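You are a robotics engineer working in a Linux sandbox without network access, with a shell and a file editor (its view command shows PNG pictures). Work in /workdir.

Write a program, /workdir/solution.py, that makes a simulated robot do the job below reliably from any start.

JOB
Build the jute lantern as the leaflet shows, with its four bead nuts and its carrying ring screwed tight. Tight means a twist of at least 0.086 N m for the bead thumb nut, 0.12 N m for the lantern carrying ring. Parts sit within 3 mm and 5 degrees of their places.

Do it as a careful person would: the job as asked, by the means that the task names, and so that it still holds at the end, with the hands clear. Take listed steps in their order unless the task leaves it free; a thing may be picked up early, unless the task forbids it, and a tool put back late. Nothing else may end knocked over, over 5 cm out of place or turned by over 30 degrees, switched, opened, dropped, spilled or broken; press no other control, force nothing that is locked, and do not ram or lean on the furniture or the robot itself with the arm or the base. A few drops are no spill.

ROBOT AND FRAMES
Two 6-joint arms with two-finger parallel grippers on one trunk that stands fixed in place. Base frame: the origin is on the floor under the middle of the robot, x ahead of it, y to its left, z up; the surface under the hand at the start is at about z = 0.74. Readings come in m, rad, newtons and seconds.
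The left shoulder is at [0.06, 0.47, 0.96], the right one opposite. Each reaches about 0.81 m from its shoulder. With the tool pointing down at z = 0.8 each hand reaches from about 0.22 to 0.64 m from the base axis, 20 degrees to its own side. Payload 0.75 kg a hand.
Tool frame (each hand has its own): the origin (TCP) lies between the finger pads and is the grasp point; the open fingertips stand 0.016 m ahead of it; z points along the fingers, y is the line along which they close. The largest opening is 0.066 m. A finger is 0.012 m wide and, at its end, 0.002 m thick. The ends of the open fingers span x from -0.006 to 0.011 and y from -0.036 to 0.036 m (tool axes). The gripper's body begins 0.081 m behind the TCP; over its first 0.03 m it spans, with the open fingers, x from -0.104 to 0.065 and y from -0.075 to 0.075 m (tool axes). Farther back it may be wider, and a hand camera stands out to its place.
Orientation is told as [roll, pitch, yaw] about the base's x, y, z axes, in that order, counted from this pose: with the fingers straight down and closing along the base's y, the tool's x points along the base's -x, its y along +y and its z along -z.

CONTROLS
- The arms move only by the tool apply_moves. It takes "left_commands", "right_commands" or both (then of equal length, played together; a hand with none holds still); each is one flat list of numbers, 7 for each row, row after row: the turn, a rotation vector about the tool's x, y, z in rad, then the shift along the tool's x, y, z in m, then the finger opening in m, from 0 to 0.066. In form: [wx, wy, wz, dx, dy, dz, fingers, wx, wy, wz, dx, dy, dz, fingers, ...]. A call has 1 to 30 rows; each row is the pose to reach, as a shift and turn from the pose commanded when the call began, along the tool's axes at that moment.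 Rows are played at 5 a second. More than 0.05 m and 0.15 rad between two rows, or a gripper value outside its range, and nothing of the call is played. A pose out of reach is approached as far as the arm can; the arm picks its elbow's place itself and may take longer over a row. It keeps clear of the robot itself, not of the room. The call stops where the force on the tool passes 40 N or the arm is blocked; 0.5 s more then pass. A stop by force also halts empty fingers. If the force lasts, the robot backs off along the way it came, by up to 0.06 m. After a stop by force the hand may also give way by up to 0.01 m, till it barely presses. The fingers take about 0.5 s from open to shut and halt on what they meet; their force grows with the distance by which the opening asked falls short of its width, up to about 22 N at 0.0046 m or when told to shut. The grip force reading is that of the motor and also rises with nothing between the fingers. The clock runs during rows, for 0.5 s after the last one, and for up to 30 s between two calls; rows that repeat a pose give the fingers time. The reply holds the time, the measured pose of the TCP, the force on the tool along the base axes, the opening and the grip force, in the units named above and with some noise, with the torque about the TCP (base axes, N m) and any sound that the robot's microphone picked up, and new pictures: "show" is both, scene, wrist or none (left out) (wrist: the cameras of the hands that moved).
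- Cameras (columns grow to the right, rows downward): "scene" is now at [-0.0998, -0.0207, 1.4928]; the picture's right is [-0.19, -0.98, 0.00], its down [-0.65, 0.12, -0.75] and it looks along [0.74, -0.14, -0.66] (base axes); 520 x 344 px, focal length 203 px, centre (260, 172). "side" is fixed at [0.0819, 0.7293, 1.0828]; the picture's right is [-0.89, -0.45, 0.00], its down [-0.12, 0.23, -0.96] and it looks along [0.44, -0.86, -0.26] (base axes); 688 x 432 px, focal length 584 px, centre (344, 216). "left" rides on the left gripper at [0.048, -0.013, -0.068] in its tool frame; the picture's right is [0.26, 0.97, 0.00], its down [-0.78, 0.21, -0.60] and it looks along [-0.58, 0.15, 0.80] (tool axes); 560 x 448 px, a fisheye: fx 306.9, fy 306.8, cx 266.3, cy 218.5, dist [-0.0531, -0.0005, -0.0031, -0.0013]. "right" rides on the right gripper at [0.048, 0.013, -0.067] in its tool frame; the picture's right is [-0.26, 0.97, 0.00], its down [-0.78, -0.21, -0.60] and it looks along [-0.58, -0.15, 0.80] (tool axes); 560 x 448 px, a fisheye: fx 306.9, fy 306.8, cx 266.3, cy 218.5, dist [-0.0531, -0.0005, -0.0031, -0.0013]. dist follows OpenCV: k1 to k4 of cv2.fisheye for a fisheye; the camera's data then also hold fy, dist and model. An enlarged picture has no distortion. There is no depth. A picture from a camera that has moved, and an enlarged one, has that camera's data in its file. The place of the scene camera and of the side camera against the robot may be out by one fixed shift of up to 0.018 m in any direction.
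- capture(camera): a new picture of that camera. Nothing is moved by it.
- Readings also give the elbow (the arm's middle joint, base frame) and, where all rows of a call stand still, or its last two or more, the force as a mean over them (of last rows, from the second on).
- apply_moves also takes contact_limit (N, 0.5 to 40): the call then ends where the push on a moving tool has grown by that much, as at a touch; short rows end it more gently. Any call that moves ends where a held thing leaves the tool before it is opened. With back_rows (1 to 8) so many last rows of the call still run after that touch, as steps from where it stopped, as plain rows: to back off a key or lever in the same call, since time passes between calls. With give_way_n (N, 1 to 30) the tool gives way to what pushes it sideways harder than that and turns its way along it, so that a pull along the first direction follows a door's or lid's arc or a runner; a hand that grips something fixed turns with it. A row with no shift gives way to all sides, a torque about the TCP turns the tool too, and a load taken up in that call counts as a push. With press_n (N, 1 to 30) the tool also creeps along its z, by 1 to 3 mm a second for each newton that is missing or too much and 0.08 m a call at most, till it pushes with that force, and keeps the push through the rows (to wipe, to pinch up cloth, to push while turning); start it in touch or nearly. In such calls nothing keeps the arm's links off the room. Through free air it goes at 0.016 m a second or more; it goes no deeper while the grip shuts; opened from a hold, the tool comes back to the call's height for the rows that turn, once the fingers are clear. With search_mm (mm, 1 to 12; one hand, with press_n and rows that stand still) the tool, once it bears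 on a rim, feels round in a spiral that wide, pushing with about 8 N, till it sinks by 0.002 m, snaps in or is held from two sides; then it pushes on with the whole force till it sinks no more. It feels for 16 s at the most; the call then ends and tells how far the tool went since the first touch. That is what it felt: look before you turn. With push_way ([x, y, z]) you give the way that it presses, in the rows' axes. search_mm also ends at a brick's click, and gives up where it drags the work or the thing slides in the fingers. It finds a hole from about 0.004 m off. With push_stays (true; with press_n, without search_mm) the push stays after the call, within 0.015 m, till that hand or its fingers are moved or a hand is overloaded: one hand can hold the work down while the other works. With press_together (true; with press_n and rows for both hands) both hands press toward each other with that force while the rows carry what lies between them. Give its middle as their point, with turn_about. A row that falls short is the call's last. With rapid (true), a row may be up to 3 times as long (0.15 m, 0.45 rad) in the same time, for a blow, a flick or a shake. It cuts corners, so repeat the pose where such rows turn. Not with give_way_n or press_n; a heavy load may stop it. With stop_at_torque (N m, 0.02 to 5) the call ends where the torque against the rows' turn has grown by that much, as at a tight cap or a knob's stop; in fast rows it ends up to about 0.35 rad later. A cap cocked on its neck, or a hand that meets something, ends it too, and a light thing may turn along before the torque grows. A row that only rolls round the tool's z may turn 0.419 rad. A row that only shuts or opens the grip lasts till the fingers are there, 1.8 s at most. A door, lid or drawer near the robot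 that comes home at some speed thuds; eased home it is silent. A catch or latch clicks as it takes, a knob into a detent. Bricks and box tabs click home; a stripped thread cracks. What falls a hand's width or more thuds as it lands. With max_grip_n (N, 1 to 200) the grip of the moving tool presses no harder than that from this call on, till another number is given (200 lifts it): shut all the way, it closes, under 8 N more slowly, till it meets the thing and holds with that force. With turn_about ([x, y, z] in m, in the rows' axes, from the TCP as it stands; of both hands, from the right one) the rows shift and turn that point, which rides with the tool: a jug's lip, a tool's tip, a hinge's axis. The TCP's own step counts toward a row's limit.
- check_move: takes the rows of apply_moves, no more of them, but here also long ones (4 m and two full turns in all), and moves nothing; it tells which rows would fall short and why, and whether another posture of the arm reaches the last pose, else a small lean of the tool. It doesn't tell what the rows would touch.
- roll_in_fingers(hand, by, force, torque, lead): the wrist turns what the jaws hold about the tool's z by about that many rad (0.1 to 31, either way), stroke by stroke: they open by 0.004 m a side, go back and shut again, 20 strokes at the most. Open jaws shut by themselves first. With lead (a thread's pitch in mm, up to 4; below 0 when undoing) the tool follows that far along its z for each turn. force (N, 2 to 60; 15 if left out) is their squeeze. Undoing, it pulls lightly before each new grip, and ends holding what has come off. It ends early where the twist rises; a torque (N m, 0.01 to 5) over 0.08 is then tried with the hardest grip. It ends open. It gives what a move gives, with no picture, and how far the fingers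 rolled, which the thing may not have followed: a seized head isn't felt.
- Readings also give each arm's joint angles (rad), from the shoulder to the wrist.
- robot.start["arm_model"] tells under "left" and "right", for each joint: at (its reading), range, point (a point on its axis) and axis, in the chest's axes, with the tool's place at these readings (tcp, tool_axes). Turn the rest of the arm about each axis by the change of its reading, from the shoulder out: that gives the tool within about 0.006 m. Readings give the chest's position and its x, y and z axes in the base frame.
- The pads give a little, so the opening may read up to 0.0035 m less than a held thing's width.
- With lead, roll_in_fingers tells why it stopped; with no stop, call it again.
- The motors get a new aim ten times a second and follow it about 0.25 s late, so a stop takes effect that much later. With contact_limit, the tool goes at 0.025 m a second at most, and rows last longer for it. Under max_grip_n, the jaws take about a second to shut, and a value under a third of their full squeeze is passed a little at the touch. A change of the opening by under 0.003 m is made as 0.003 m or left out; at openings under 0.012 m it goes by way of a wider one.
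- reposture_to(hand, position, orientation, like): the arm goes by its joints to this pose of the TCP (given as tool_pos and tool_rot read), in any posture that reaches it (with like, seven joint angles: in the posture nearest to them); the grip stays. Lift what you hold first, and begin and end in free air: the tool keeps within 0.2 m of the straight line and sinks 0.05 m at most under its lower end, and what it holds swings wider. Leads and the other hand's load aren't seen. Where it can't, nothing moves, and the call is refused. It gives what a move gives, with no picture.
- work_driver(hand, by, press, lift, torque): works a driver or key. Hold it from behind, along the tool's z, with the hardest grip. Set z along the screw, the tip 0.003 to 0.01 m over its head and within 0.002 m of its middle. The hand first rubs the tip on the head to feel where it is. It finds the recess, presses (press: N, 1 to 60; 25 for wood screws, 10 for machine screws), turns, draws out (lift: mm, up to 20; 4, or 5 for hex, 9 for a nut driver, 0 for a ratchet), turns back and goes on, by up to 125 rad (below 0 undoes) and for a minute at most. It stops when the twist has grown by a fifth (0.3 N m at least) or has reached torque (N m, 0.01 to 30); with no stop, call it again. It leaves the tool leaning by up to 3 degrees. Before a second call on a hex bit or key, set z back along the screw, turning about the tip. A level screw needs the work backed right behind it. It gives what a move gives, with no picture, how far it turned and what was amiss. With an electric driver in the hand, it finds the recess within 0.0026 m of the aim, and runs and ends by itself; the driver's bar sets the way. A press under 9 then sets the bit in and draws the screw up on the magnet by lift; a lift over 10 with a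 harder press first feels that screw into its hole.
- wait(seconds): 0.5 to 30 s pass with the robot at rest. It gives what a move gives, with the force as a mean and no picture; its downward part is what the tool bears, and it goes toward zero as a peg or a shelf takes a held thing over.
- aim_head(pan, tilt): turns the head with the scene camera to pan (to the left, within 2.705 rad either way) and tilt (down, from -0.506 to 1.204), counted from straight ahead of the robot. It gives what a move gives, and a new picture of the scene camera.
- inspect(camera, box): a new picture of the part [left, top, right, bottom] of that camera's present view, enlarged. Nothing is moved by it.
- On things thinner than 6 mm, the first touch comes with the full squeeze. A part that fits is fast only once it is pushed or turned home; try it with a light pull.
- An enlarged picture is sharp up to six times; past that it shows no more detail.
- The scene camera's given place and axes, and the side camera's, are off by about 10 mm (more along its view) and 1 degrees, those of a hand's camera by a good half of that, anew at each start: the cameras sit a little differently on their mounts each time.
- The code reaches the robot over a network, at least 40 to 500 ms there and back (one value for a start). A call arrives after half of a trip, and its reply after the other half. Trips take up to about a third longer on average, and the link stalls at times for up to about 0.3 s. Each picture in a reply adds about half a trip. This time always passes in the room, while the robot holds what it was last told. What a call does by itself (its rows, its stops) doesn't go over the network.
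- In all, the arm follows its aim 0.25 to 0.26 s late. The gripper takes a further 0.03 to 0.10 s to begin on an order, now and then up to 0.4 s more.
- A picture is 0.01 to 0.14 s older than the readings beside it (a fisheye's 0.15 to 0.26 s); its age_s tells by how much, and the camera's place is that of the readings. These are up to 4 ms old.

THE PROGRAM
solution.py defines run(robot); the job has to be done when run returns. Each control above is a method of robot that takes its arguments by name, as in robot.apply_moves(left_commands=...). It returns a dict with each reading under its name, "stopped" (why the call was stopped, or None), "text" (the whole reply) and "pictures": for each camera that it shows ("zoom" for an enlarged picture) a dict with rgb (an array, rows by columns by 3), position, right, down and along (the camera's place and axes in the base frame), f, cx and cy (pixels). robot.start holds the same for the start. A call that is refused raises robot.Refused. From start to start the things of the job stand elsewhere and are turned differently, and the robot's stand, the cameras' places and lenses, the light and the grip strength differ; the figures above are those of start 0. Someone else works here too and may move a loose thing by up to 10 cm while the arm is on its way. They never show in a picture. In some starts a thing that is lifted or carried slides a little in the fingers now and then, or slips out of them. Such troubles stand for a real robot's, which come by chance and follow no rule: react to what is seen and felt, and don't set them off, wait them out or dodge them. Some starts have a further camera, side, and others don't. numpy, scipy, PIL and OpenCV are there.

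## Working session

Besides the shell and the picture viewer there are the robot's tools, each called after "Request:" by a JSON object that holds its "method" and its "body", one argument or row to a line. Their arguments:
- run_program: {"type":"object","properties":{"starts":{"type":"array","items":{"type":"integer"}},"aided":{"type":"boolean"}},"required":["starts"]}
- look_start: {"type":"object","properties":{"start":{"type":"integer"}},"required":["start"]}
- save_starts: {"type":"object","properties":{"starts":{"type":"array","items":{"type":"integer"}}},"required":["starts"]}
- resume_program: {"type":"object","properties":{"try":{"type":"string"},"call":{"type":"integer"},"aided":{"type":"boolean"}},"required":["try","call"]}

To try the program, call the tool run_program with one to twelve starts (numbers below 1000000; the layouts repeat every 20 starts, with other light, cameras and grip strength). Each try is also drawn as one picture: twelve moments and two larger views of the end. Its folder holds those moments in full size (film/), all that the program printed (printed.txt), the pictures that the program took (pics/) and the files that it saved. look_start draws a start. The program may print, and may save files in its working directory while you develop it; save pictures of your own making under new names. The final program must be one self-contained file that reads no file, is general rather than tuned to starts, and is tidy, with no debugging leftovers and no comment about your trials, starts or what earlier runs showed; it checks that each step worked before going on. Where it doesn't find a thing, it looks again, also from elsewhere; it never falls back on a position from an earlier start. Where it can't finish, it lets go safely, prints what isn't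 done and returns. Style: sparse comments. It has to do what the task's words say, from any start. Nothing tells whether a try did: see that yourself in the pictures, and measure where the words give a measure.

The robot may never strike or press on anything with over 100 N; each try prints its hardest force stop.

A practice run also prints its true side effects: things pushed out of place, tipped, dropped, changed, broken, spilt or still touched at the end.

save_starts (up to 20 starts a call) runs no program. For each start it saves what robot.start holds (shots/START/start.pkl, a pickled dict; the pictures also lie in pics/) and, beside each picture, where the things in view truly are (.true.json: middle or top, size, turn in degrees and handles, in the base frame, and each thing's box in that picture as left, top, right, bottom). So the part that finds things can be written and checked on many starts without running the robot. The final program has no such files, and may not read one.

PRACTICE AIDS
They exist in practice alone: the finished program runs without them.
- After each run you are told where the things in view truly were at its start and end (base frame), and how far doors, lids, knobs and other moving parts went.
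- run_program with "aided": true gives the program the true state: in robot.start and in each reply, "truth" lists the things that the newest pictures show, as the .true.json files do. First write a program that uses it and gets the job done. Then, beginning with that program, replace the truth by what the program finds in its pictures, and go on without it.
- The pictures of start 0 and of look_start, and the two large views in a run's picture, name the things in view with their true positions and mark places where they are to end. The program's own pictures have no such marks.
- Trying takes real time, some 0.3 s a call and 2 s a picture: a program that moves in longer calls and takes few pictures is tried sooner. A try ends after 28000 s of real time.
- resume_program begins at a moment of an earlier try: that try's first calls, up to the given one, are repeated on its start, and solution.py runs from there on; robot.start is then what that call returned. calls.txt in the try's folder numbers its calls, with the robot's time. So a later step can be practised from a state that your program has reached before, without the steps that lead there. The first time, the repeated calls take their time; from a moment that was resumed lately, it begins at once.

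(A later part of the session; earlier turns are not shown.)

Request:
{"method": "run_program", "body": {
  "starts": [141,157,155,140,167,161,162,182,154,170,168,172]
}}

```text
start 141: the program ran to its end; ended at 1483 s after 928 calls; force stops 0; side effects: none; picture: runs/025_start141/film.png
truly, at the start (base frame, m): brass candle socket middle [0.478, 0.235, 0.758], turned -5.0 degrees; battery candle middle [0.479, -0.422, 0.777], turned 36.0 degrees; grooved lantern post middle [0.425, 0.155, 0.802], turned 90.0 degrees; grooved lantern post middle [0.425, 0.09, 0.802], turned -180.0 degrees; grooved lantern post middle [0.425, -0.18, 0.802], turned 90.0 degrees; grooved lantern post middle [0.425, -0.245, 0.802], turned -180.0 degrees; rosette panel middle [0.535, 0.29, 0.8], turned -90.0 degrees; rosette panel middle [0.635, -0.38, 0.8], turned -90.0 degrees; lattice panel middle [0.535, -0.38, 0.8], turned -90.0 degrees; lattice panel middle [0.635, 0.29, 0.8], turned -90.0 degrees; lantern top plate middle [0.59, 0.145, 0.761], turned -90.0 degrees; lantern roof middle [0.579, -0.22, 0.787], turned -72.0 degrees; bead thumb nut middle [0.356, 0.261, 0.752], turned 158.0 degrees; bead thumb nut middle [0.368, -0.042, 0.756], turned -43.0 degrees; bead thumb nut middle [0.38, 0.18, 0.756], turned 96.0 degrees; bead thumb nut middle [0.347, -0.162, 0.75], turned -97.0 degrees
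truly, at the end (base frame, m): brass candle socket middle [0.558, -0.045, 0.77], turned -129.0 degrees; battery candle middle [0.559, -0.045, 0.793], turned 13.0 degrees; grooved lantern post middle [0.604, 0.001, 0.814], turned 178.0 degrees; grooved lantern post middle [0.512, 0.001, 0.814], turned -90.0 degrees; grooved lantern post middle [0.511, -0.091, 0.814], turned -1.0 degrees; grooved lantern post middle [0.603, -0.091, 0.814], turned 90.0 degrees; rosette panel middle [0.537, 0.29, 0.8], turned -90.0 degrees; rosette panel middle [0.637, -0.38, 0.8], turned -90.0 degrees; lattice panel middle [0.537, -0.38, 0.8], turned -90.0 degrees; lattice panel middle [0.637, 0.29, 0.8], turned -90.0 degrees; lantern top plate middle [0.559, -0.045, 0.871], turned 180.0 degrees; lantern roof middle [0.559, -0.045, 0.906], turned -90.0 degrees; bead thumb nut middle [0.357, 0.261, 0.752], turned 159.0 degrees; bead thumb nut middle [0.37, -0.042, 0.756], turned -43.0 degrees; bead thumb nut middle [0.382, 0.18, 0.756], turned 96.0 degrees; bead thumb nut middle [0.347, -0.162, 0.75], turned -97.0 degrees
    ~~~~~~~~~^^^^^^^^^^^^^^^^^^^^^^^^
  File "solution.py", line 2571, in play
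    if STATE['t']>1480: raise RuntimeError('time')
                        ^^^^^^^^^^^^^^^^^^^^^^^^^^
RuntimeError: time

calls 928 robot s 1482.2 cpu 79 MB 263

start 157: the program ran to its end; ended at 1421 s after 917 calls; force stops 0; side effects: none; picture: runs/025_start157/film.png
truly, at the start (base frame, m): brass candle socket middle [0.312, 0.372, 0.758], turned 97.0 degrees; battery candle middle [0.356, -0.28, 0.777], turned 178.0 degrees; grooved lantern post middle [0.325, 0.205, 0.802], turned 90.0 degrees; grooved lantern post middle [0.325, 0.14, 0.802], turned 180.0 degrees; grooved lantern post middle [0.325, -0.13, 0.802], turned 90.0 degrees; grooved lantern post middle [0.325, -0.195, 0.802], turned 180.0 degrees; rosette panel middle [0.435, 0.34, 0.8], turned -90.0 degrees; rosette panel middle [0.535, -0.33, 0.8], turned -90.0 degrees; lattice panel middle [0.435, -0.33, 0.8], turned -90.0 degrees; lattice panel middle [0.535, 0.34, 0.8], turned -90.0 degrees; lantern top plate middle [0.49, 0.195, 0.761], turned -90.0 degrees; lantern roof middle [0.49, -0.185, 0.787], turned -90.0 degrees; bead thumb nut middle [0.381, 0.198, 0.756], turned 106.0 degrees; bead thumb nut middle [0.274, -0.068, 0.756], turned -133.0 degrees; bead thumb nut middle [0.279, -0.194, 0.756], turned -140.0 degrees; bead thumb nut middle [0.294, -0.235, 0.756], turned 1.0 degrees
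truly, at the end (base frame, m): brass candle socket middle [0.455, 0.005, 0.77], turned -98.0 degrees; battery candle middle [0.455, 0.005, 0.793], turned 112.0 degrees; grooved lantern post middle [0.502, 0.05, 0.814], turned 178.0 degrees; grooved lantern post middle [0.41, 0.052, 0.814], turned -92.0 degrees; grooved lantern post middle [0.408, -0.041, 0.814], turned -1.0 degrees; grooved lantern post middle [0.5, -0.042, 0.814], turned 88.0 degrees; rosette panel middle [0.435, 0.34, 0.8], turned -90.0 degrees; rosette panel middle [0.535, -0.33, 0.8], turned -90.0 degrees; lattice panel middle [0.435, -0.33, 0.8], turned -90.0 degrees; lattice panel middle [0.535, 0.34, 0.8], turned -90.0 degrees; lantern top plate middle [0.455, 0.005, 0.871], turned 178.0 degrees; lantern roof middle [0.455, 0.005, 0.906], turned -93.0 degrees; bead thumb nut middle [0.381, 0.198, 0.756], turned 106.0 degrees; bead thumb nut middle [0.274, -0.068, 0.756], turned -133.0 degrees; bead thumb nut middle [0.279, -0.194, 0.756], turned -141.0 degrees; bead thumb nut middle [0.294, -0.235, 0.756], turned 1.0 degrees
The lantern is built.
calls 917 robot s 1420.2 cpu 84 MB 252

start 155: the program ran to its end; ended at 1488 s after 866 calls; force stops 0; side effects: ln ring is still touched; picture: runs/025_start155/film.png
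truly, at the start (base frame, m): brass candle socket middle [0.426, 0.233, 0.758], turned 71.0 degrees; battery candle middle [0.688, -0.343, 0.759], turned 85.0 degrees; grooved lantern post middle [0.375, 0.155, 0.802], turned 90.0 degrees; grooved lantern post middle [0.375, 0.09, 0.802], turned 180.0 degrees; grooved lantern post middle [0.375, -0.18, 0.802], turned 90.0 degrees; grooved lantern post middle [0.375, -0.245, 0.802], turned 180.0 degrees; rosette panel middle [0.485, 0.29, 0.8], turned -90.0 degrees; rosette panel middle [0.585, -0.38, 0.8], turned -90.0 degrees; lattice panel middle [0.485, -0.38, 0.8], turned -90.0 degrees; lattice panel middle [0.585, 0.29, 0.8], turned -90.0 degrees; lantern top plate middle [0.54, 0.145, 0.761], turned -90.0 degrees; lantern roof middle [0.528, -0.211, 0.787], turned -15.0 degrees; bead thumb nut middle [0.319, -0.101, 0.756], turned -73.0 degrees; bead thumb nut middle [0.334, 0.138, 0.756], turned -166.0 degrees; bead thumb nut middle [0.306, -0.172, 0.752], turned -63.0 degrees; bead thumb nut middle [0.33, 0.021, 0.756], turned 29.0 degrees
truly, at the end (base frame, m): brass candle socket middle [0.505, -0.044, 0.77], turned -61.0 degrees; battery candle middle [0.506, -0.043, 0.793], turned 119.0 degrees; grooved lantern post middle [0.46, 0.002, 0.814], turned -91.0 degrees; grooved lantern post middle [0.552, 0.002, 0.814], turned 179.0 degrees; grooved lantern post middle [0.459, -0.09, 0.814], turned 1.0 degrees; grooved lantern post middle [0.552, -0.091, 0.814], turned 90.0 degrees; rosette panel middle [0.485, 0.29, 0.8], turned -90.0 degrees; rosette panel middle [0.585, -0.38, 0.8], turned -90.0 degrees; lattice panel middle [0.485, -0.38, 0.8], turned -90.0 degrees; lattice panel middle [0.585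, 0.29, 0.8], turned -90.0 degrees; lantern top plate middle [0.507, -0.043, 0.871], turned 180.0 degrees; lantern roof middle [0.507, -0.043, 0.907], turned -2.0 degrees; bead thumb nut middle [0.319, -0.101, 0.756], turned -73.0 degrees; bead thumb nut middle [0.334, 0.138, 0.756], turned -166.0 degrees; bead thumb nut middle [0.305, -0.172, 0.752], turned -62.0 degrees; bead thumb nut middle [0.33, 0.021, 0.756], turned 29.0 degrees
^^^^^^^^^^^^^^^^^^^^^^^^^^^^^^^^^^^^^
  File "solution.py", line 2571, in play
    if STATE['t']>1480: raise RuntimeError('time')
                        ^^^^^^^^^^^^^^^^^^^^^^^^^^
RuntimeError: time

calls 866 robot s 1488.0 cpu 197 MB 273

start 140: the program ran to its end; ended at 1346 s after 743 calls; force stops 1, the hardest at 40 N; side effects: ln roof on the floor; picture: runs/025_start140/film.png
truly, at the start (base frame, m): brass candle socket middle [0.438, 0.308, 0.758], turned 70.0 degrees; battery candle middle [0.337, -0.33, 0.777], turned -174.0 degrees; grooved lantern post middle [0.375, 0.155, 0.802], turned 90.0 degrees; grooved lantern post middle [0.375, 0.09, 0.802], turned 180.0 degrees; grooved lantern post middle [0.375, -0.18, 0.802], turned 90.0 degrees; grooved lantern post middle [0.375, -0.245, 0.802], turned 180.0 degrees; rosette panel middle [0.485, 0.29, 0.8], turned -90.0 degrees; rosette panel middle [0.585, -0.38, 0.8], turned -90.0 degrees; lattice panel middle [0.485, -0.38, 0.8], turned -90.0 degrees; lattice panel middle [0.585, 0.29, 0.8], turned -90.0 degrees; lantern top plate middle [0.54, 0.145, 0.761], turned -90.0 degrees; lantern roof middle [0.54, -0.235, 0.787], turned -90.0 degrees; bead thumb nut middle [0.337, -0.248, 0.756], turned 143.0 degrees; bead thumb nut middle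 [0.323, 0.111, 0.756], turned 65.0 degrees; bead thumb nut middle [0.307, -0.171, 0.752], turned 49.0 degrees; bead thumb nut middle [0.339, -0.104, 0.756], turned 103.0 degrees
truly, at the end (base frame, m): brass candle socket middle [0.507, -0.044, 0.77], turned -36.0 degrees; battery candle middle [0.508, -0.044, 0.793], turned 69.0 degrees; grooved lantern post middle [0.46, 0.001, 0.814], turned -91.0 degrees; grooved lantern post middle [0.552, 0.001, 0.814], turned -179.0 degrees; grooved lantern post middle [0.461, -0.091, 0.814], turned 2.0 degrees; grooved lantern post middle [0.553, -0.09, 0.814], turned 90.0 degrees; rosette panel middle [0.486, 0.29, 0.8], turned -90.0 degrees; rosette panel middle [0.586, -0.38, 0.8], turned -90.0 degrees; lattice panel middle [0.486, -0.38, 0.8], turned -90.0 degrees; lattice panel middle [0.586, 0.29, 0.8], turned -90.0 degrees; lantern top plate middle [0.425, -0.05, 0.809], turned -88.0 degrees; lantern roof middle [0.074, -0.602, 0.032], turned -140.0 degrees; bead thumb nut middle [0.338, -0.248, 0.756], turned 143.0 degrees; bead thumb nut middle [0.324, 0.111, 0.756], turned 65.0 degrees; bead thumb nut middle [0.307, -0.171, 0.752], turned 48.0 degrees; bead thumb nut middle [0.34, -0.104, 0.756], turned 103.0 degrees
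Not done: the plate is not where it was. Still to fit: 4 x panel, 1 x plate, 1 x roof, 4 x nut, 1 x ring
calls 743 robot s 1346.0 cpu 82 MB 273

start 167: the program ran to its end; ended at 1372 s after 933 calls; force stops 0; side effects: none; picture: runs/025_start167/film.png
truly, at the start (base frame, m): brass candle socket middle [0.532, 0.187, 0.758], turned 162.0 degrees; battery candle middle [0.654, -0.466, 0.773], turned -81.0 degrees; grooved lantern post middle [0.375, 0.005, 0.802], turned 90.0 degrees; grooved lantern post middle [0.375, -0.06, 0.802], turned -180.0 degrees; grooved lantern post middle [0.375, -0.33, 0.802], turned 90.0 degrees; grooved lantern post middle [0.375, -0.395, 0.802], turned -180.0 degrees; rosette panel middle [0.485, 0.14, 0.8], turned -90.0 degrees; rosette panel middle [0.585, -0.53, 0.8], turned -90.0 degrees; lattice panel middle [0.485, -0.53, 0.8], turned -90.0 degrees; lattice panel middle [0.585, 0.14, 0.8], turned -90.0 degrees; lantern top plate middle [0.54, -0.005, 0.761], turned -90.0 degrees; lantern roof middle [0.54, -0.385, 0.787], turned -90.0 degrees; bead thumb nut middle [0.453, -0.291, 0.756], turned 126.0 degrees; bead thumb nut middle [0.445, -0.336, 0.756], turned -44.0 degrees; bead thumb nut middle [0.317, -0.257, 0.756], turned 58.0 degrees; bead thumb nut middle [0.336, 0.034, 0.756], turned 64.0 degrees
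truly, at the end (base frame, m): brass candle socket middle [0.506, -0.194, 0.77], turned 114.0 degrees; battery candle middle [0.507, -0.194, 0.793], turned -7.0 degrees; grooved lantern post middle [0.459, -0.24, 0.814], turned -1.0 degrees; grooved lantern post middle [0.46, -0.148, 0.814], turned -91.0 degrees; grooved lantern post middle [0.552, -0.149, 0.814], turned 180.0 degrees; grooved lantern post middle [0.552, -0.241, 0.814], turned 89.0 degrees; rosette panel middle [0.485, 0.14, 0.8], turned -90.0 degrees; rosette panel middle [0.586, -0.53, 0.8], turned -90.0 degrees; lattice panel middle [0.486, -0.53, 0.8], turned -90.0 degrees; lattice panel middle [0.585, 0.14, 0.8], turned -90.0 degrees; lantern top plate middle [0.506, -0.195, 0.871], turned 178.0 degrees; lantern roof middle [0.506, -0.195, 0.906], turned -93.0 degrees; bead thumb nut middle [0.453, -0.291, 0.756], turned 126.0 degrees; bead thumb nut middle [0.445, -0.336, 0.756], turned -44.0 degrees; bead thumb nut middle [0.317, -0.257, 0.756], turned 58.0 degrees; bead thumb nut middle [0.336, 0.034, 0.756], turned 64.0 degrees
The lantern is built.
calls 933 robot s 1371.3 cpu 83 MB 259

start 161: the program ran to its end; ended at 1273 s after 791 calls; force stops 0; side effects: none; picture: runs/025_start161/film.png
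truly, at the start (base frame, m): brass candle socket middle [0.478, 0.235, 0.758], turned -5.0 degrees; battery candle middle [0.479, -0.422, 0.777], turned 36.0 degrees; grooved lantern post middle [0.425, 0.155, 0.802], turned 90.0 degrees; grooved lantern post middle [0.425, 0.09, 0.802], turned -180.0 degrees; grooved lantern post middle [0.425, -0.18, 0.802], turned 90.0 degrees; grooved lantern post middle [0.425, -0.245, 0.802], turned -180.0 degrees; rosette panel middle [0.535, 0.29, 0.8], turned -90.0 degrees; rosette panel middle [0.635, -0.38, 0.8], turned -90.0 degrees; lattice panel middle [0.535, -0.38, 0.8], turned -90.0 degrees; lattice panel middle [0.635, 0.29, 0.8], turned -90.0 degrees; lantern top plate middle [0.59, 0.145, 0.761], turned -90.0 degrees; lantern roof middle [0.579, -0.22, 0.787], turned -72.0 degrees; bead thumb nut middle [0.356, 0.261, 0.752], turned 158.0 degrees; bead thumb nut middle [0.368, -0.042, 0.756], turned -43.0 degrees; bead thumb nut middle [0.38, 0.18, 0.756], turned 96.0 degrees; bead thumb nut middle [0.347, -0.162, 0.75], turned -97.0 degrees
truly, at the end (base frame, m): brass candle socket middle [0.478, 0.235, 0.758], turned -5.0 degrees; battery candle middle [0.479, -0.422, 0.777], turned 36.0 degrees; grooved lantern post middle [0.602, 0.001, 0.814], turned 179.0 degrees; grooved lantern post middle [0.51, 0.002, 0.814], turned -91.0 degrees; grooved lantern post middle [0.508, -0.09, 0.814], turned 0.0 degrees; grooved lantern post middle [0.601, -0.092, 0.814], turned 89.0 degrees; rosette panel middle [0.535, 0.29, 0.8], turned -90.0 degrees; rosette panel middle [0.635, -0.38, 0.8], turned -90.0 degrees; lattice panel middle [0.535, -0.38, 0.8], turned -90.0 degrees; lattice panel middle [0.635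, 0.29, 0.8], turned -90.0 degrees; lantern top plate middle [0.555, -0.045, 0.871], turned 178.0 degrees; lantern roof middle [0.555, -0.045, 0.906], turned 177.0 degrees; bead thumb nut middle [0.356, 0.261, 0.752], turned 158.0 degrees; bead thumb nut middle [0.368, -0.042, 0.756], turned -43.0 degrees; bead thumb nut middle [0.38, 0.18, 0.756], turned 96.0 degrees; bead thumb nut middle [0.347, -0.162, 0.75], turned -97.0 degrees
The lantern is built.
calls 791 robot s 1271.7 cpu 51 MB 225

start 162: the program ran to its end; ended at 975 s after 593 calls; force stops 0; side effects: none; picture: runs/025_start162/film.png
truly, at the start (base frame, m): brass candle socket middle [0.398, 0.289, 0.758], turned 88.0 degrees; battery candle middle [0.505, -0.459, 0.768], turned 65.0 degrees; grooved lantern post middle [0.425, 0.155, 0.802], turned 90.0 degrees; grooved lantern post middle [0.425, 0.09, 0.802], turned 180.0 degrees; grooved lantern post middle [0.425, -0.18, 0.802], turned 90.0 degrees; grooved lantern post middle [0.425, -0.245, 0.802], turned 180.0 degrees; rosette panel middle [0.535, 0.29, 0.8], turned -90.0 degrees; rosette panel middle [0.635, -0.38, 0.8], turned -90.0 degrees; lattice panel middle [0.535, -0.38, 0.8], turned -90.0 degrees; lattice panel middle [0.635, 0.29, 0.8], turned -90.0 degrees; lantern top plate middle [0.59, 0.145, 0.761], turned -90.0 degrees; lantern roof middle [0.536, -0.204, 0.787], turned -4.0 degrees; bead thumb nut middle [0.388, -0.141, 0.756], turned 80.0 degrees; bead thumb nut middle [0.4, -0.068, 0.756], turned 150.0 degrees; bead thumb nut middle [0.388, 0.05, 0.756], turned 169.0 degrees; bead thumb nut middle [0.421, -0.295, 0.756], turned 177.0 degrees
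truly, at the end (base frame, m): brass candle socket middle [0.398, 0.289, 0.758], turned 88.0 degrees; battery candle middle [0.505, -0.459, 0.768], turned 65.0 degrees; grooved lantern post middle [0.602, 0.0, 0.814], turned 180.0 degrees; grooved lantern post middle [0.51, -0.092, 0.814], turned 1.0 degrees; grooved lantern post middle [0.602, -0.091, 0.814], turned 90.0 degrees; grooved lantern post middle [0.509, 0.0, 0.814], turned -90.0 degrees; rosette panel middle [0.535, 0.29, 0.8], turned -90.0 degrees; rosette panel middle [0.635, -0.38, 0.8], turned -90.0 degrees; lattice panel middle [0.535, -0.38, 0.8], turned -90.0 degrees; lattice panel middle [0.635, 0.29, 0.8], turned -90.0 degrees; lantern top plate middle [0.556, -0.046, 0.871], turned 180.0 degrees; lantern roof middle [0.557, -0.045, 0.906], turned 0.0 degrees; bead thumb nut middle [0.388, -0.141, 0.756], turned 80.0 degrees; bead thumb nut middle [0.4, -0.068, 0.756], turned 150.0 degrees; bead thumb nut middle [0.388, 0.05, 0.756], turned 169.0 degrees; bead thumb nut middle [0.421, -0.295, 0.756], turned 177.0 degrees
Not done: no hand can bring the ring to its place. Still to fit: 4 x panel, 1 x socket, 1 x candle, 4 x nut, 1 x ring
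calls 593 robot s 974.6 cpu 75 MB 249

start 182: the program ran to its end; ended at 823 s after 555 calls; force stops 0; side effects: none; picture: runs/025_start182/film.png
truly, at the start (base frame, m): brass candle socket middle [0.398, 0.289, 0.758], turned 88.0 degrees; battery candle middle [0.505, -0.459, 0.768], turned 65.0 degrees; grooved lantern post middle [0.425, 0.155, 0.802], turned 90.0 degrees; grooved lantern post middle [0.425, 0.09, 0.802], turned -180.0 degrees; grooved lantern post middle [0.425, -0.18, 0.802], turned 90.0 degrees; grooved lantern post middle [0.425, -0.245, 0.802], turned -180.0 degrees; rosette panel middle [0.535, 0.29, 0.8], turned -90.0 degrees; rosette panel middle [0.635, -0.38, 0.8], turned -90.0 degrees; lattice panel middle [0.535, -0.38, 0.8], turned -90.0 degrees; lattice panel middle [0.635, 0.29, 0.8], turned -90.0 degrees; lantern top plate middle [0.59, 0.145, 0.761], turned -90.0 degrees; lantern roof middle [0.536, -0.204, 0.787], turned -3.0 degrees; bead thumb nut middle [0.388, -0.141, 0.756], turned 80.0 degrees; bead thumb nut middle [0.4, -0.068, 0.756], turned 150.0 degrees; bead thumb nut middle [0.388, 0.05, 0.756], turned 169.0 degrees; bead thumb nut middle [0.421, -0.295, 0.756], turned 177.0 degrees
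truly, at the end (base frame, m): brass candle socket middle [0.398, 0.289, 0.758], turned 88.0 degrees; battery candle middle [0.505, -0.459, 0.768], turned 65.0 degrees; grooved lantern post middle [0.6, 0.001, 0.814], turned 180.0 degrees; grooved lantern post middle [0.508, 0.001, 0.814], turned -90.0 degrees; grooved lantern post middle [0.508, -0.091, 0.814], turned 0.0 degrees; grooved lantern post middle [0.601, -0.091, 0.814], turned 90.0 degrees; rosette panel middle [0.535, 0.29, 0.8], turned -90.0 degrees; rosette panel middle [0.635, -0.38, 0.8], turned -90.0 degrees; lattice panel middle [0.535, -0.38, 0.8], turned -90.0 degrees; lattice panel middle [0.635, 0.29, 0.8], turned -90.0 degrees; lantern top plate middle [0.555, -0.046, 0.871], turned 180.0 degrees; lantern roof middle [0.556, -0.047, 0.906], turned 0.0 degrees; bead thumb nut middle [0.388, -0.141, 0.756], turned 80.0 degrees; bead thumb nut middle [0.4, -0.068, 0.756], turned 150.0 degrees; bead thumb nut middle [0.388, 0.05, 0.756], turned 169.0 degrees; bead thumb nut middle [0.421, -0.295, 0.756], turned 177.0 degrees
Not done: no hand can bring the ring to its place. Still to fit: 4 x panel, 1 x socket, 1 x candle, 4 x nut, 1 x ring
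calls 555 robot s 822.6 cpu 73 MB 247

start 154: the program ran to its end; ended at 1480 s after 815 calls; force stops 0; side effects: ln ring is still touched; picture: runs/025_start154/film.png
truly, at the start (base frame, m): brass candle socket middle [0.633, 0.218, 0.758], turned -167.0 degrees; battery candle middle [0.406, -0.354, 0.777], turned -108.0 degrees; grooved lantern post middle [0.375, 0.105, 0.802], turned 90.0 degrees; grooved lantern post middle [0.375, 0.04, 0.802], turned -180.0 degrees; grooved lantern post middle [0.375, -0.23, 0.802], turned 90.0 degrees; grooved lantern post middle [0.375, -0.295, 0.802], turned -180.0 degrees; rosette panel middle [0.485, 0.24, 0.8], turned -90.0 degrees; rosette panel middle [0.585, -0.43, 0.8], turned -90.0 degrees; lattice panel middle [0.485, -0.43, 0.8], turned -90.0 degrees; lattice panel middle [0.585, 0.24, 0.8], turned -90.0 degrees; lantern top plate middle [0.54, 0.095, 0.761], turned -90.0 degrees; lantern roof middle [0.548, -0.27, 0.787], turned -80.0 degrees; bead thumb nut middle [0.324, -0.031, 0.756], turned 28.0 degrees; bead thumb nut middle [0.306, -0.38, 0.752], turned 60.0 degrees; bead thumb nut middle [0.325, -0.289, 0.756], turned -138.0 degrees; bead thumb nut middle [0.3, 0.094, 0.75], turned 87.0 degrees
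truly, at the end (base frame, m): brass candle socket middle [0.633, 0.218, 0.758], turned -167.0 degrees; battery candle middle [0.406, -0.354, 0.777], turned -108.0 degrees; grooved lantern post middle [0.459, -0.14, 0.814], turned -2.0 degrees; grooved lantern post middle [0.46, -0.048, 0.814], turned -91.0 degrees; grooved lantern post middle [0.552, -0.049, 0.814], turned 178.0 degrees; grooved lantern post middle [0.551, -0.141, 0.814], turned 89.0 degrees; rosette panel middle [0.485, 0.24, 0.8], turned -90.0 degrees; rosette panel middle [0.585, -0.43, 0.8], turned -90.0 degrees; lattice panel middle [0.485, -0.43, 0.8], turned -90.0 degrees; lattice panel middle [0.585, 0.24, 0.8], turned -90.0 degrees; lantern top plate middle [0.505, -0.095, 0.871], turned 178.0 degrees; lantern roof middle [0.505, -0.095, 0.906], turned 177.0 degrees; bead thumb nut middle [0.324, -0.031, 0.756], turned 28.0 degrees; bead thumb nut middle [0.305, -0.38, 0.752], turned 58.0 degrees; bead thumb nut middle [0.325, -0.289, 0.756], turned -138.0 degrees; bead thumb nut middle [0.3, 0.094, 0.75], turned 87.0 degrees
^^^^^^^^^^^^^^^^^^^^^^^^^^^^^^^^^^^^^
  File "solution.py", line 2571, in play
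    if STATE['t']>1480: raise RuntimeError('time')
                        ^^^^^^^^^^^^^^^^^^^^^^^^^^
RuntimeError: time

calls 815 robot s 1480.4 cpu 84 MB 233

start 170: the program ran to its end; ended at 1434 s after 768 calls; force stops 0; side effects: none; picture: runs/025_start170/film.png
truly, at the start (base frame, m): brass candle socket middle [0.304, 0.162, 0.758], turned 35.0 degrees; battery candle middle [0.495, -0.505, 0.777], turned 107.0 degrees; grooved lantern post middle [0.325, 0.005, 0.802], turned 90.0 degrees; grooved lantern post middle [0.325, -0.06, 0.802], turned 180.0 degrees; grooved lantern post middle [0.325, -0.33, 0.802], turned 90.0 degrees; grooved lantern post middle [0.325, -0.395, 0.802], turned 180.0 degrees; rosette panel middle [0.435, 0.14, 0.8], turned -90.0 degrees; rosette panel middle [0.535, -0.53, 0.8], turned -90.0 degrees; lattice panel middle [0.435, -0.53, 0.8], turned -90.0 degrees; lattice panel middle [0.535, 0.14, 0.8], turned -90.0 degrees; lantern top plate middle [0.49, -0.005, 0.761], turned -90.0 degrees; lantern roof middle [0.49, -0.385, 0.787], turned -90.0 degrees; bead thumb nut middle [0.282, -0.054, 0.756], turned 174.0 degrees; bead thumb nut middle [0.376, -0.35, 0.756], turned 25.0 degrees; bead thumb nut middle [0.383, -0.424, 0.756], turned 162.0 degrees; bead thumb nut middle [0.343, -0.447, 0.756], turned 36.0 degrees
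truly, at the end (base frame, m): brass candle socket middle [0.304, 0.162, 0.758], turned 35.0 degrees; battery candle middle [0.495, -0.505, 0.777], turned 107.0 degrees; grooved lantern post middle [0.409, -0.24, 0.814], turned -2.0 degrees; grooved lantern post middle [0.501, -0.241, 0.814], turned 89.0 degrees; grooved lantern post middle [0.502, -0.149, 0.814], turned 178.0 degrees; grooved lantern post middle [0.41, -0.148, 0.814], turned -91.0 degrees; rosette panel middle [0.435, 0.14, 0.8], turned -90.0 degrees; rosette panel middle [0.535, -0.53, 0.8], turned -90.0 degrees; lattice panel middle [0.435, -0.53, 0.8], turned -90.0 degrees; lattice panel middle [0.535, 0.14, 0.8], turned -90.0 degrees; lantern top plate middle [0.455, -0.195, 0.871], turned 178.0 degrees; lantern roof middle [0.455, -0.195, 0.906], turned -93.0 degrees; bead thumb nut middle [0.282, -0.054, 0.756], turned 174.0 degrees; bead thumb nut middle [0.376, -0.35, 0.756], turned 25.0 degrees; bead thumb nut middle [0.383, -0.424, 0.756], turned 162.0 degrees; bead thumb nut middle [0.343, -0.447, 0.756], turned 36.0 degrees
The lantern is built.
calls 768 robot s 1431.6 cpu 55 MB 227

start 168: the program ran to its end; ended at 1473 s after 782 calls; force stops 0; side effects: none; picture: runs/025_start168/film.png
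truly, at the start (base frame, m): brass candle socket middle [0.43, 0.163, 0.758], turned 139.0 degrees; battery candle middle [0.681, -0.378, 0.777], turned -42.0 degrees; grooved lantern post middle [0.425, 0.105, 0.802], turned 90.0 degrees; grooved lantern post middle [0.425, 0.04, 0.802], turned -180.0 degrees; grooved lantern post middle [0.425, -0.23, 0.802], turned 90.0 degrees; grooved lantern post middle [0.425, -0.295, 0.802], turned -180.0 degrees; rosette panel middle [0.535, 0.24, 0.8], turned -90.0 degrees; rosette panel middle [0.635, -0.43, 0.8], turned -90.0 degrees; lattice panel middle [0.535, -0.43, 0.8], turned -90.0 degrees; lattice panel middle [0.635, 0.24, 0.8], turned -90.0 degrees; lantern top plate middle [0.59, 0.095, 0.761], turned -90.0 degrees; lantern roof middle [0.58, -0.242, 0.787], turned -176.0 degrees; bead thumb nut middle [0.355, -0.161, 0.752], turned -115.0 degrees; bead thumb nut middle [0.376, 0.032, 0.756], turned 67.0 degrees; bead thumb nut middle [0.425, -0.182, 0.756], turned 46.0 degrees; bead thumb nut middle [0.377, -0.444, 0.756], turned -105.0 degrees
truly, at the end (base frame, m): brass candle socket middle [0.43, 0.163, 0.758], turned 139.0 degrees; battery candle middle [0.681, -0.378, 0.777], turned -42.0 degrees; grooved lantern post middle [0.508, -0.14, 0.814], turned -2.0 degrees; grooved lantern post middle [0.509, -0.048, 0.814], turned -91.0 degrees; grooved lantern post middle [0.602, -0.05, 0.814], turned 178.0 degrees; grooved lantern post middle [0.601, -0.142, 0.814], turned 88.0 degrees; rosette panel middle [0.535, 0.24, 0.8], turned -90.0 degrees; rosette panel middle [0.635, -0.43, 0.8], turned -90.0 degrees; lattice panel middle [0.535, -0.43, 0.8], turned -90.0 degrees; lattice panel middle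 [0.635, 0.24, 0.8], turned -90.0 degrees; lantern top plate middle [0.555, -0.095, 0.871], turned 178.0 degrees; lantern roof middle [0.555, -0.095, 0.906], turned 177.0 degrees; bead thumb nut middle [0.355, -0.16, 0.752], turned -117.0 degrees; bead thumb nut middle [0.376, 0.032, 0.756], turned 67.0 degrees; bead thumb nut middle [0.425, -0.182, 0.756], turned 46.0 degrees; bead thumb nut middle [0.377, -0.444, 0.756], turned -105.0 degrees
The lantern is built.
calls 782 robot s 1470.8 cpu 49 MB 231

start 172: the program ran to its end; ended at 1347 s after 913 calls; force stops 0; side effects: none; picture: runs/025_start172/film.png
truly, at the start (base frame, m): brass candle socket middle [0.369, 0.286, 0.758], turned -25.0 degrees; battery candle middle [0.437, -0.428, 0.777], turned 16.0 degrees; grooved lantern post middle [0.375, 0.155, 0.802], turned 90.0 degrees; grooved lantern post middle [0.375, 0.09, 0.802], turned -180.0 degrees; grooved lantern post middle [0.375, -0.18, 0.802], turned 90.0 degrees; grooved lantern post middle [0.375, -0.245, 0.802], turned -180.0 degrees; rosette panel middle [0.485, 0.29, 0.8], turned -90.0 degrees; rosette panel middle [0.585, -0.38, 0.8], turned -90.0 degrees; lattice panel middle [0.485, -0.38, 0.8], turned -90.0 degrees; lattice panel middle [0.585, 0.29, 0.8], turned -90.0 degrees; lantern top plate middle [0.54, 0.145, 0.761], turned -90.0 degrees; lantern roof middle [0.54, -0.235, 0.787], turned -90.0 degrees; bead thumb nut middle [0.331, -0.095, 0.756], turned 130.0 degrees; bead thumb nut middle [0.336, -0.03, 0.756], turned 25.0 degrees; bead thumb nut middle [0.437, -0.248, 0.756], turned 115.0 degrees; bead thumb nut middle [0.317, -0.194, 0.756], turned 72.0 degrees
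truly, at the end (base frame, m): brass candle socket middle [0.369, 0.286, 0.758], turned -25.0 degrees; battery candle middle [0.437, -0.428, 0.777], turned 16.0 degrees; grooved lantern post middle [0.46, 0.002, 0.814], turned -90.0 degrees; grooved lantern post middle [0.552, 0.001, 0.814], turned 179.0 degrees; grooved lantern post middle [0.458, -0.091, 0.814], turned -1.0 degrees; grooved lantern post middle [0.551, -0.092, 0.814], turned 89.0 degrees; rosette panel middle [0.485, 0.29, 0.8], turned -90.0 degrees; rosette panel middle [0.585, -0.38, 0.8], turned -90.0 degrees; lattice panel middle [0.485, -0.38, 0.8], turned -90.0 degrees; lattice panel middle [0.585, 0.29, 0.8], turned -90.0 degrees; lantern top plate middle [0.505, -0.045, 0.871], turned 178.0 degrees; lantern roof middle [0.505, -0.045, 0.906], turned -93.0 degrees; bead thumb nut middle [0.331, -0.095, 0.756], turned 130.0 degrees; bead thumb nut middle [0.336, -0.03, 0.756], turned 25.0 degrees; bead thumb nut middle [0.437, -0.248, 0.756], turned 115.0 degrees; bead thumb nut middle [0.317, -0.194, 0.756], turned 72.0 degrees
The lantern is built.
calls 913 robot s 1346.4 cpu 59 MB 247
```

```bash
cd /workdir; for r in runs/025_*; do echo "== $r"; grep -E "TROUBLE|INJECT|RIGHTING|STOPPED.*(force|block|left the)" $r/log.txt | cut -c1-170 | head -14; done
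```

```text
== runs/025_start140
[473 717s] STOPPED stopped in row 14 (left hand): the held thing left the tool; the commanded pose is now the measured one
[474 718s] TROUBLE Stopped('the left arm was stopped in row 14 (left hand): the held thing left the tool; the commanded pose is now the measured one')
[578 939s] TROUBLE Trouble('something lies under the roof')
[611 1010s] TROUBLE Trouble('the grip missed the plate')
[629 1059s] TROUBLE Trouble('the grip missed the plate')
[647 1107s] TROUBLE Trouble('the grip missed the plate')
[680 1177s] STOPPED stopped in row 1 (right hand): the held thing left the tool; the commanded pose is now the measured one
[681 1178s] TROUBLE Stopped('the right arm was stopped in row 1 (right hand): the held thing left the tool; the commanded pose is now the measured one')
[703 1226s] STOPPED stopped in row 1 (right hand): the force on the tool passed its limit at 40 N (the readings are from after the stop); the commanded pose is now the me
[704 1227s] TROUBLE Stopped('the right arm was stopped in row 1 (right hand): the force on the tool passed its limit at 40 N (the readings are from after the stop); the c
[715 1258s] TROUBLE Trouble('the plate is not where it was')
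[727 1294s] TROUBLE Trouble('the plate is not where it was')
[740 1334s] TROUBLE Trouble('the plate is not where it was')
== runs/025_start141
[454 664s] TROUBLE Trouble('the left arm does not reach that far')
[483 735s] TROUBLE Trouble('the grip missed the post')
[494 761s] TROUBLE Trouble('the post is not where it was')
== runs/025_start154
[537 938s] INJECT
[542 952s] TROUBLE Trouble('the roof has lifted')
[560 978s] RIGHTING right [ -0.24   0.   -43.9    0.95  -0.52  -6.78] gap 38.9 F 17.7 f [0.9 0.5 2.9] m [-0.03  0.16  0.04]
== runs/025_start155
== runs/025_start157
== runs/025_start161
[535 775s] INJECT
[540 787s] TROUBLE Trouble('the roof has lifted')
[560 815s] RIGHTING right [ -0.25   0.25 -42.62   2.82  -2.59  -6.88] gap 4.1 F 24.5 f [-12.6  -6.6   0.1] m [-0.12  0.04  0.13]
== runs/025_start162
[499 780s] TROUBLE Trouble('no hand can bring the ring to its place')
[510 801s] TROUBLE Trouble('no hand can bring the ring to its place')
[520 822s] TROUBLE Trouble('no hand can bring the ring to its place')
[531 843s] TROUBLE Trouble('no hand can bring the ring to its place')
[541 863s] TROUBLE Trouble('no hand can bring the ring to its place')
[551 883s] TROUBLE Trouble('no hand can bring the ring to its place')
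[561 903s] TROUBLE Trouble('no hand can bring the ring to its place')
[571 923s] TROUBLE Trouble('no hand can bring the ring to its place')
[581 943s] TROUBLE Trouble('no hand can bring the ring to its place')
[591 964s] TROUBLE Trouble('no hand can bring the ring to its place')
== runs/025_start167
== runs/025_start168
== runs/025_start170
[414 751s] STOPPED stopped in row 9 (right hand): the held thing left the tool; the commanded pose is now the measured one
[415 752s] TROUBLE Stopped('the right arm was stopped in row 9 (right hand): the held thing left the tool; the commanded pose is now the measured one')
[476 877s] TROUBLE Trouble('the ring is not where it was')
[553 1044s] INJECT
[558 1054s] TROUBLE Trouble('the roof has lifted')
[575 1085s] RIGHTING right [ 0.37 -0.1  39.83 -1.21 -1.18 -6.94] gap 38.7 F 18.1 f [ 3.9  3.4 -0.2] m [-0.05  0.   -0.03]
[593 1122s] RIGHTING right [ 0.6   0.81 10.06  0.93  1.38 -5.75] gap 38.9 F 17.5 f [2.  0.3 2.3] m [-0.03  0.19  0.04]
== runs/025_start172
[548 745s] INJECT
[553 757s] TROUBLE Trouble('the roof has lifted')
[572 781s] RIGHTING right [ 0.32  0.42 44.1   3.19 -2.88 -6.96] gap 38.8 F 16.7 f [ 9.  14.4  1.9] m [-0.18  0.19 -0.15]
[593 817s] RIGHTING right [ 3.1  -1.74 12.53  4.29  1.97 -7.05] gap 38.8 F 16.2 f [2.1 1.6 2.3] m [-0.14  0.18 -0.02]
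[612 841s] RIGHTING right [ 7.73 -7.24 -0.28  3.99  5.37 -6.78] gap 38.8 F 16.7 f [ 6.6  6.1 -0.3] m [-0.09  0.2  -0.03]
== runs/025_start182
[453 633s] TROUBLE Trouble('no hand can bring the ring to its place')
[464 654s] TROUBLE Trouble('no hand can bring the ring to its place')
[475 673s] TROUBLE Trouble('no hand can bring the ring to its place')
[486 693s] TROUBLE Trouble('no hand can bring the ring to its place')
[497 712s] TROUBLE Trouble('no hand can bring the ring to its place')
[508 732s] TROUBLE Trouble('no hand can bring the ring to its place')
[519 752s] TROUBLE Trouble('no hand can bring the ring to its place')
[530 772s] TROUBLE Trouble('no hand can bring the ring to its place')
[541 792s] TROUBLE Trouble('no hand can bring the ring to its place')
[552 812s] TROUBLE Trouble('no hand can bring the ring to its place')
```

```bash
cd /workdir; awk '/STEP 6 plate/{f=1} f' runs/025_start140/log.txt | grep -v "^\S* \S* look" | cut -c1-190 | head -90
```

```text
[458 669s] STEP 6 plate
[463 687s] PLAN plate 0.27 pick left
[466 697s]     plate 0.81/244 p[ 35.49 190.43   7.58] lean[ 0.32 -0.16] yaw180.0 d [ 0.12 -0.05 -0.12 -0.07  0.1  -0.02]
[469 702s] grip plate 28.90 30.30 [-0.47 -0.18  0.02  0.08 -0.92  0.98]
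[471 704s]     plate 0.75/220 p[ 34.39 189.82  44.3 ] lean[ 0.41 -0.88] yaw-179.5 d [ 0.95 -0.18  0.01  0.13  0.4  -0.16]
[471 704s] PLAN plate 0.16 insert left
[473 717s] STOPPED stopped in row 14 (left hand): the held thing left the tool; the commanded pose is now the measured one
[474 718s] TROUBLE Stopped('the left arm was stopped in row 14 (left hand): the held thing left the tool; the commanded pose is now the measured one')
[483 731s] FOUND plate 0.30 0.53 0.40 p[-10.1  -56.62  -0.06] lean[ 0.51 -0.16] yaw88.0
[484 731s] FOUND plate 0.27 0.33 0.14 p[-10.09 -56.44   0.03] lean[ 0.3  -0.27] yaw-1.8
[484 731s] HUNT [ 30. 360.  10.] ['plate']
[488 739s] HUNT [ -10. -120.   10.] ['plate']
[495 753s] FOUND plate 0.41 0.53 0.45 p[-15.15 -55.29   0.08] lean[ 0.2  -0.38] yaw88.2
[495 753s] HUNT [  90. -240.   10.] ['plate']
[500 764s] HUNT [  30. -360.   10.] ['plate']
[504 771s] HUNT [130. 320.  10.] ['plate']
[510 788s] HUNT [ -70. -100.   10.] ['plate']
[518 806s] FOUND plate 0.39 0.47 0.40 p[ -4.8  -56.85  -0.4 ] lean[ 0.3  -0.32] yaw88.2
[518 806s] HUNT [  70. -140.   10.] ['plate']
[524 818s] FOUND plate 0.30 0.41 0.38 p[ -29.63 -127.91   -0.11] lean[-1.59 -0.68] yaw18.2
[524 818s] HUNT [  10. -240.   10.] ['plate']
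[528 825s] HUNT [  30. -100.   10.] ['plate']
[533 830s] FOUND plate 0.29 0.55 0.48 p[-37.27 -55.35   0.24] lean[ 0.75 -0.6 ] yaw-2.1
[534 830s] FOUND plate 0.31 0.58 0.45 p[-30.05 -55.65   0.34] lean[0.96 0.06] yaw87.7
[535 830s] FOUND plate 0.19 0.39 0.55 p[-74.58 -53.86   0.39] lean[ 0.11 -0.37] yaw87.4
[535 830s] HUNT [ 30. 240.  10.] ['plate']
[542 850s] HUNT [ -10. -180.   10.] ['plate']
[549 867s] HUNT [-210.  300.   10.] ['plate']
[554 880s] HUNT [ 30. 140.  10.] ['plate']
[559 891s] HUNT [ -70. -400.   10.] ['plate']
[567 915s]     roof 0.77/279 p[  35.65 -190.38    0.46] lean[-0.33  0.11] yaw-89.8 d [-0.22 -0.32  0.19 -0.13 -0.16  0.63]
[570 921s] grip roof 27.40 30.00 [ 0.36  0.26  0.17  1.46  1.21 -0.75]
[571 924s] squash gap 24.8 F 6.3 f [-1.2 -1.3 -5.7] m [ 0.14 -0.07  0.18]
[572 924s]     roof 0.71/282 p[  34.87 -188.12   37.72] lean[-0.06  0.98] yaw-90.5 d [-1.05 -0.2  -0.52 -0.07 -0.36  0.74]
[574 935s] squash gap 24.4 F 5.6 f [-10.8 -13.7   0.8] m [ 0.09 -0.11 -0.04]
[576 935s]     roof 0.71/506 p[-41.28 179.14  11.32] lean[1.   0.67] yaw-0.2 d [-0.31  0.47 -0.19 -0.32 -0.91  0.1 ]
[578 939s] TROUBLE Trouble('something lies under the roof')
[585 953s] FOUND plate 0.26 0.54 0.41 p[-11.05 -56.39   0.  ] lean[-0.27 -0.13] yaw-1.7
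[586 953s] FOUND plate 0.28 0.33 0.14 p[-10.02 -56.47   0.02] lean[ 0.31 -0.29] yaw-1.9
[586 953s] HUNT [ 30. 360.  10.] ['plate']
[590 961s] HUNT [  30. -360.   10.] ['plate']
[592 975s] TEXT heard: thud, thud
[595 975s] HUNT [ -50. -100.   10.] ['plate']
[600 982s] FOUND plate 0.49 0.68 0.51 p[-22.9  -53.3    0.76] lean[-1.41 -0.63] yaw-3.2
[600 982s] PLAN plate 1.94 pick right
[603 995s]     plate 0.32/31 p[-21.7  -54.77   0.93] lean[-1.41 -0.6 ] yaw-3.2 d [-0.04 -0.    0.02  1.2  -1.47  0.17]
[611 1010s] grip plate 19.20 30.30 [ 0.39 -0.9  -0.07  2.71  3.33  9.21]
[611 1010s] TROUBLE Trouble('the grip missed the plate')
[617 1028s] PLAN plate 1.73 pick right
[621 1044s]     plate 0.35/44 p[-20.02 -56.96   1.29] lean[-1.47 -0.57] yaw-1.6 d [-0.07 -0.07  1.57  1.68 -2.19  0.36]
[629 1059s] grip plate 19.20 30.30 [ 0.53 -0.68 -0.43  0.79  5.54  8.5 ]
[629 1059s] TROUBLE Trouble('the grip missed the plate')
[635 1076s] PLAN plate 1.99 pick right
[639 1092s]     plate 0.34/41 p[-20.13 -57.71   0.79] lean[-1.26 -0.93] yaw-1.0 d [ 0.34  0.2   0.64 -0.11 -0.75 -0.49]
[647 1107s] grip plate 24.40 30.30 [ 0.27 -0.34 -0.15 -0.23  3.75  6.63]
[647 1107s] TROUBLE Trouble('the grip missed the plate')
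[653 1125s] PLAN plate 2.07 pick right
[657 1141s]     plate 0.37/45 p[-20.81 -57.7    0.64] lean[-1.32 -0.97] yaw-1.3 d [ 0.05 -0.05 -0.26 -0.68  0.01 -0.15]
[665 1150s] grip plate 28.90 30.30 [ 0.27  0.04  0.56 -0.01  2.29  3.31]
[667 1153s]     plate 0.36/137 p[-22.34 -55.69  38.08] lean[-1.28 -1.81] yaw0.8 d [ 1.15 -0.2   2.36 -0.82  0.1   0.01]
[667 1153s] PLAN plate 0.52 insert right
[675 1173s]     plate 0.33/657 p[  4.3    0.84 145.55] lean[ 0.79 -0.93] yaw-91.0 d [ 1.46  0.44 -0.87  0.45  0.77  0.7 ]
[679 1173s]     plate 0.38/657 p[  4.48   0.77 148.88] lean[-2.76 -3.01] yaw-91.8 d [ 2.1  -3.52 -0.89  0.18 -0.07  3.34]
[679 1173s] insert plate h 30.87 due inf misses 0 [ 3.07 -2.71 -2.26  4.09  0.38] [-0.13  0.21  0.  ]
[680 1177s] STOPPED stopped in row 1 (right hand): the held thing left the tool; the commanded pose is now the measured one
[681 1178s] TROUBLE Stopped('the right arm was stopped in row 1 (right hand): the held thing left the tool; the commanded pose is now the measured one')
[691 1200s] GONE roof [ -53.41 -101.24  -32.15] 0.77 0.00
[692 1200s] FOUND plate 0.49 0.57 0.35 p[-43.76   5.63   0.32] lean[ 0.09 -1.39] yaw2.1
[692 1200s] PLAN plate 5.79 pick right
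[695 1215s]     plate 0.31/133 p[-48.12   3.23   0.69] lean[ 0.05 -1.24] yaw-89.9 d [-0.16 -0.   -1.92 -4.36 -2.4   0.37]
[703 1226s] STOPPED stopped in row 1 (right hand): the force on the tool passed its limit at 40 N (the readings are from after the stop); the commanded pose is now the measured one
[703 1226s] TEXT stops so far: 1, the hardest at 40 N
[704 1227s] TEXT stops so far: 1, the hardest at 40 N
[704 1227s] TROUBLE Stopped('the right arm was stopped in row 1 (right hand): the force on the tool passed its limit at 40 N (the readings are from after the stop); the commanded pose is now
[705 1228s] TEXT stops so far: 1, the hardest at 40 N
[706 1229s] TEXT stops so far: 1, the hardest at 40 N
[707 1231s] TEXT stops so far: 1, the hardest at 40 N
[709 1239s] TEXT stops so far: 1, the hardest at 40 N
[710 1243s] TEXT stops so far: 1, the hardest at 40 N
[712 1243s] PLAN plate 3.60 pick right
[713 1252s] TEXT stops so far: 1, the hardest at 40 N
[714 1258s] TEXT stops so far: 1, the hardest at 40 N
[715 1258s]     plate 0.02/136 p[-48.85   3.19   0.96] lean[ 0.11 -0.99] yaw-89.8 d [-0.25  0.07  0.04 -0.72 -0.04  0.27]
[715 1258s] TROUBLE Trouble('the plate is not where it was')
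[717 1266s] TEXT stops so far: 1, the hardest at 40 N
[718 1272s] TEXT stops so far: 1, the hardest at 40 N
[721 1279s] TEXT stops so far: 1, the hardest at 40 N
[722 1282s] TEXT stops so far: 1, the hardest at 40 N
[724 1282s] EXAMINED plate p[-51.45   4.56   0.82] lean[ 0.01 -1.56] yaw-81.4
[724 1282s] PLAN plate 4.53 pick right
```

View /workdir/runs/025_start140/film.png

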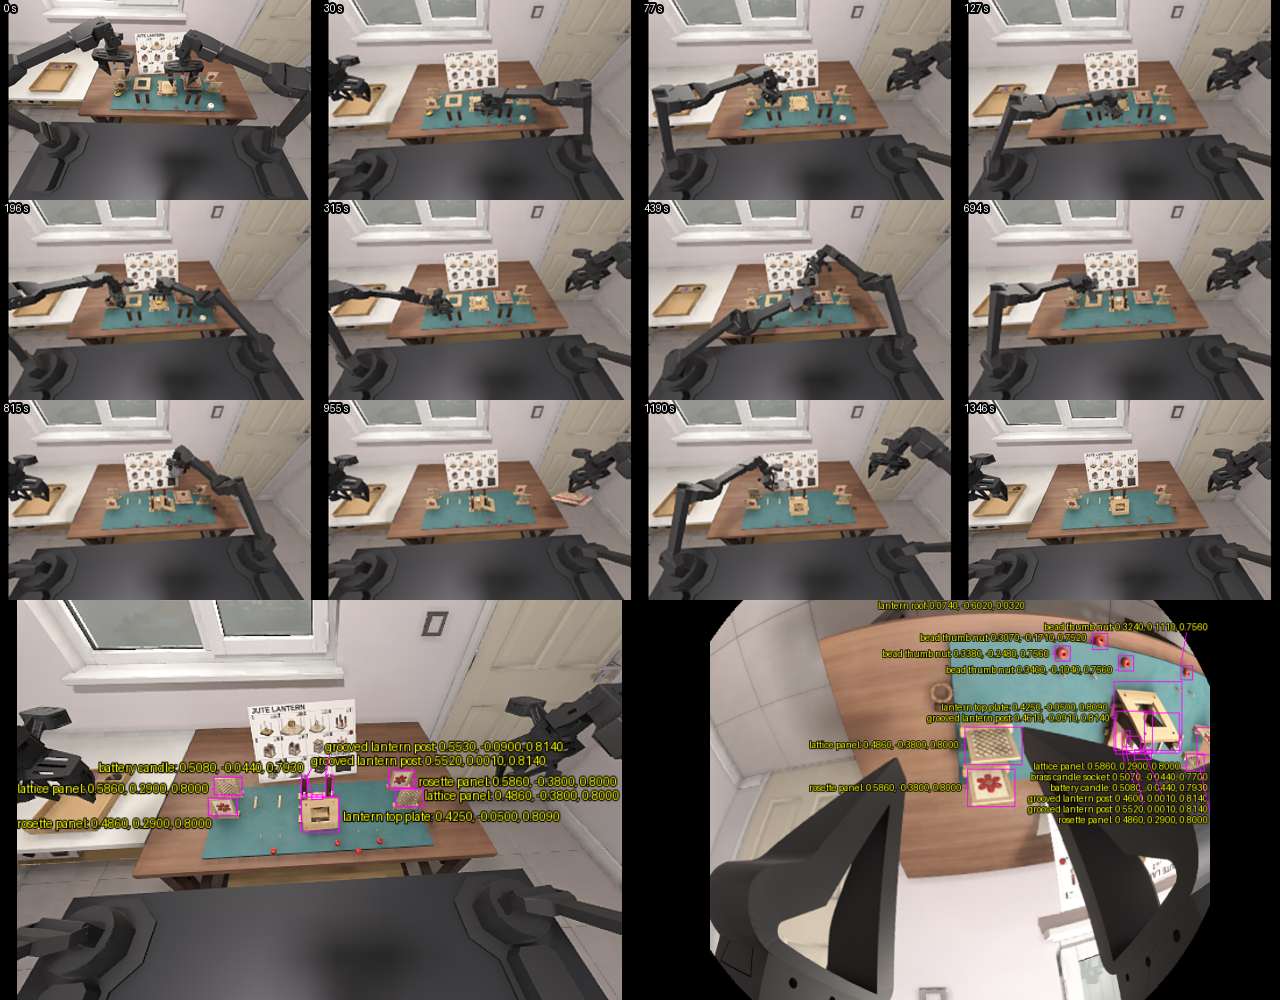

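```bash
cd /workdir; for r in runs/01[6-9]_* runs/02[0-5]_*; do [ -f $r/log.txt ] && awk -v r=$r '/ grip [a-z]+ /{n++; g=$4} /STOPPED.*left the tool/{print r, $1,$2, "carry",n, g, $7}' $r/log.txt; done; ls -d runs/01[6-9]_* runs/02[0-5]_* | wc -l; for r in runs/02[1345]_*; do grep -c " grip [a-z]* " $r/log.txt; done | tr '\n' ' '
```

```text
runs/017_start62 [158 330s] carry 3 candle 6
runs/021_start107 [828 1482s] carry 15 plate 6
runs/021_start110 [1196 2082s] carry 16 nut 5
runs/021_start110 [1957 3446s] carry 20 ring 3
runs/021_start110 [1997 3496s] carry 20 ring 3
runs/023_start128 [1185 2134s] carry 21 Trouble('the 6
runs/023_start132 [1884 3031s] carry 19 ring 7
runs/024_start141 [90 146s] carry 1 socket 6
runs/024_start142 [1862 3068s] carry 20 roof 2
runs/024_start150 [1519 2420s] carry 19 ring 2
runs/024_start150 [1540 2448s] carry 20 Trouble('the 2
runs/024_start162 [2587 4174s] carry 22 ring 3
runs/025_start140 [473 717s] carry 8 plate 14
runs/025_start140 [680 1177s] carry 16 plate 1
runs/025_start170 [414 751s] carry 6 roof 9
80
18 25 21 18 22 21 19 20 20 18 19 20 21 30 20 20 21 21 26 20 20 20 22 18 18 7 22 19 20 20 20 4 0 19 21 22 16 12 8 13 10 7 7 11 8 8 7 6 
```

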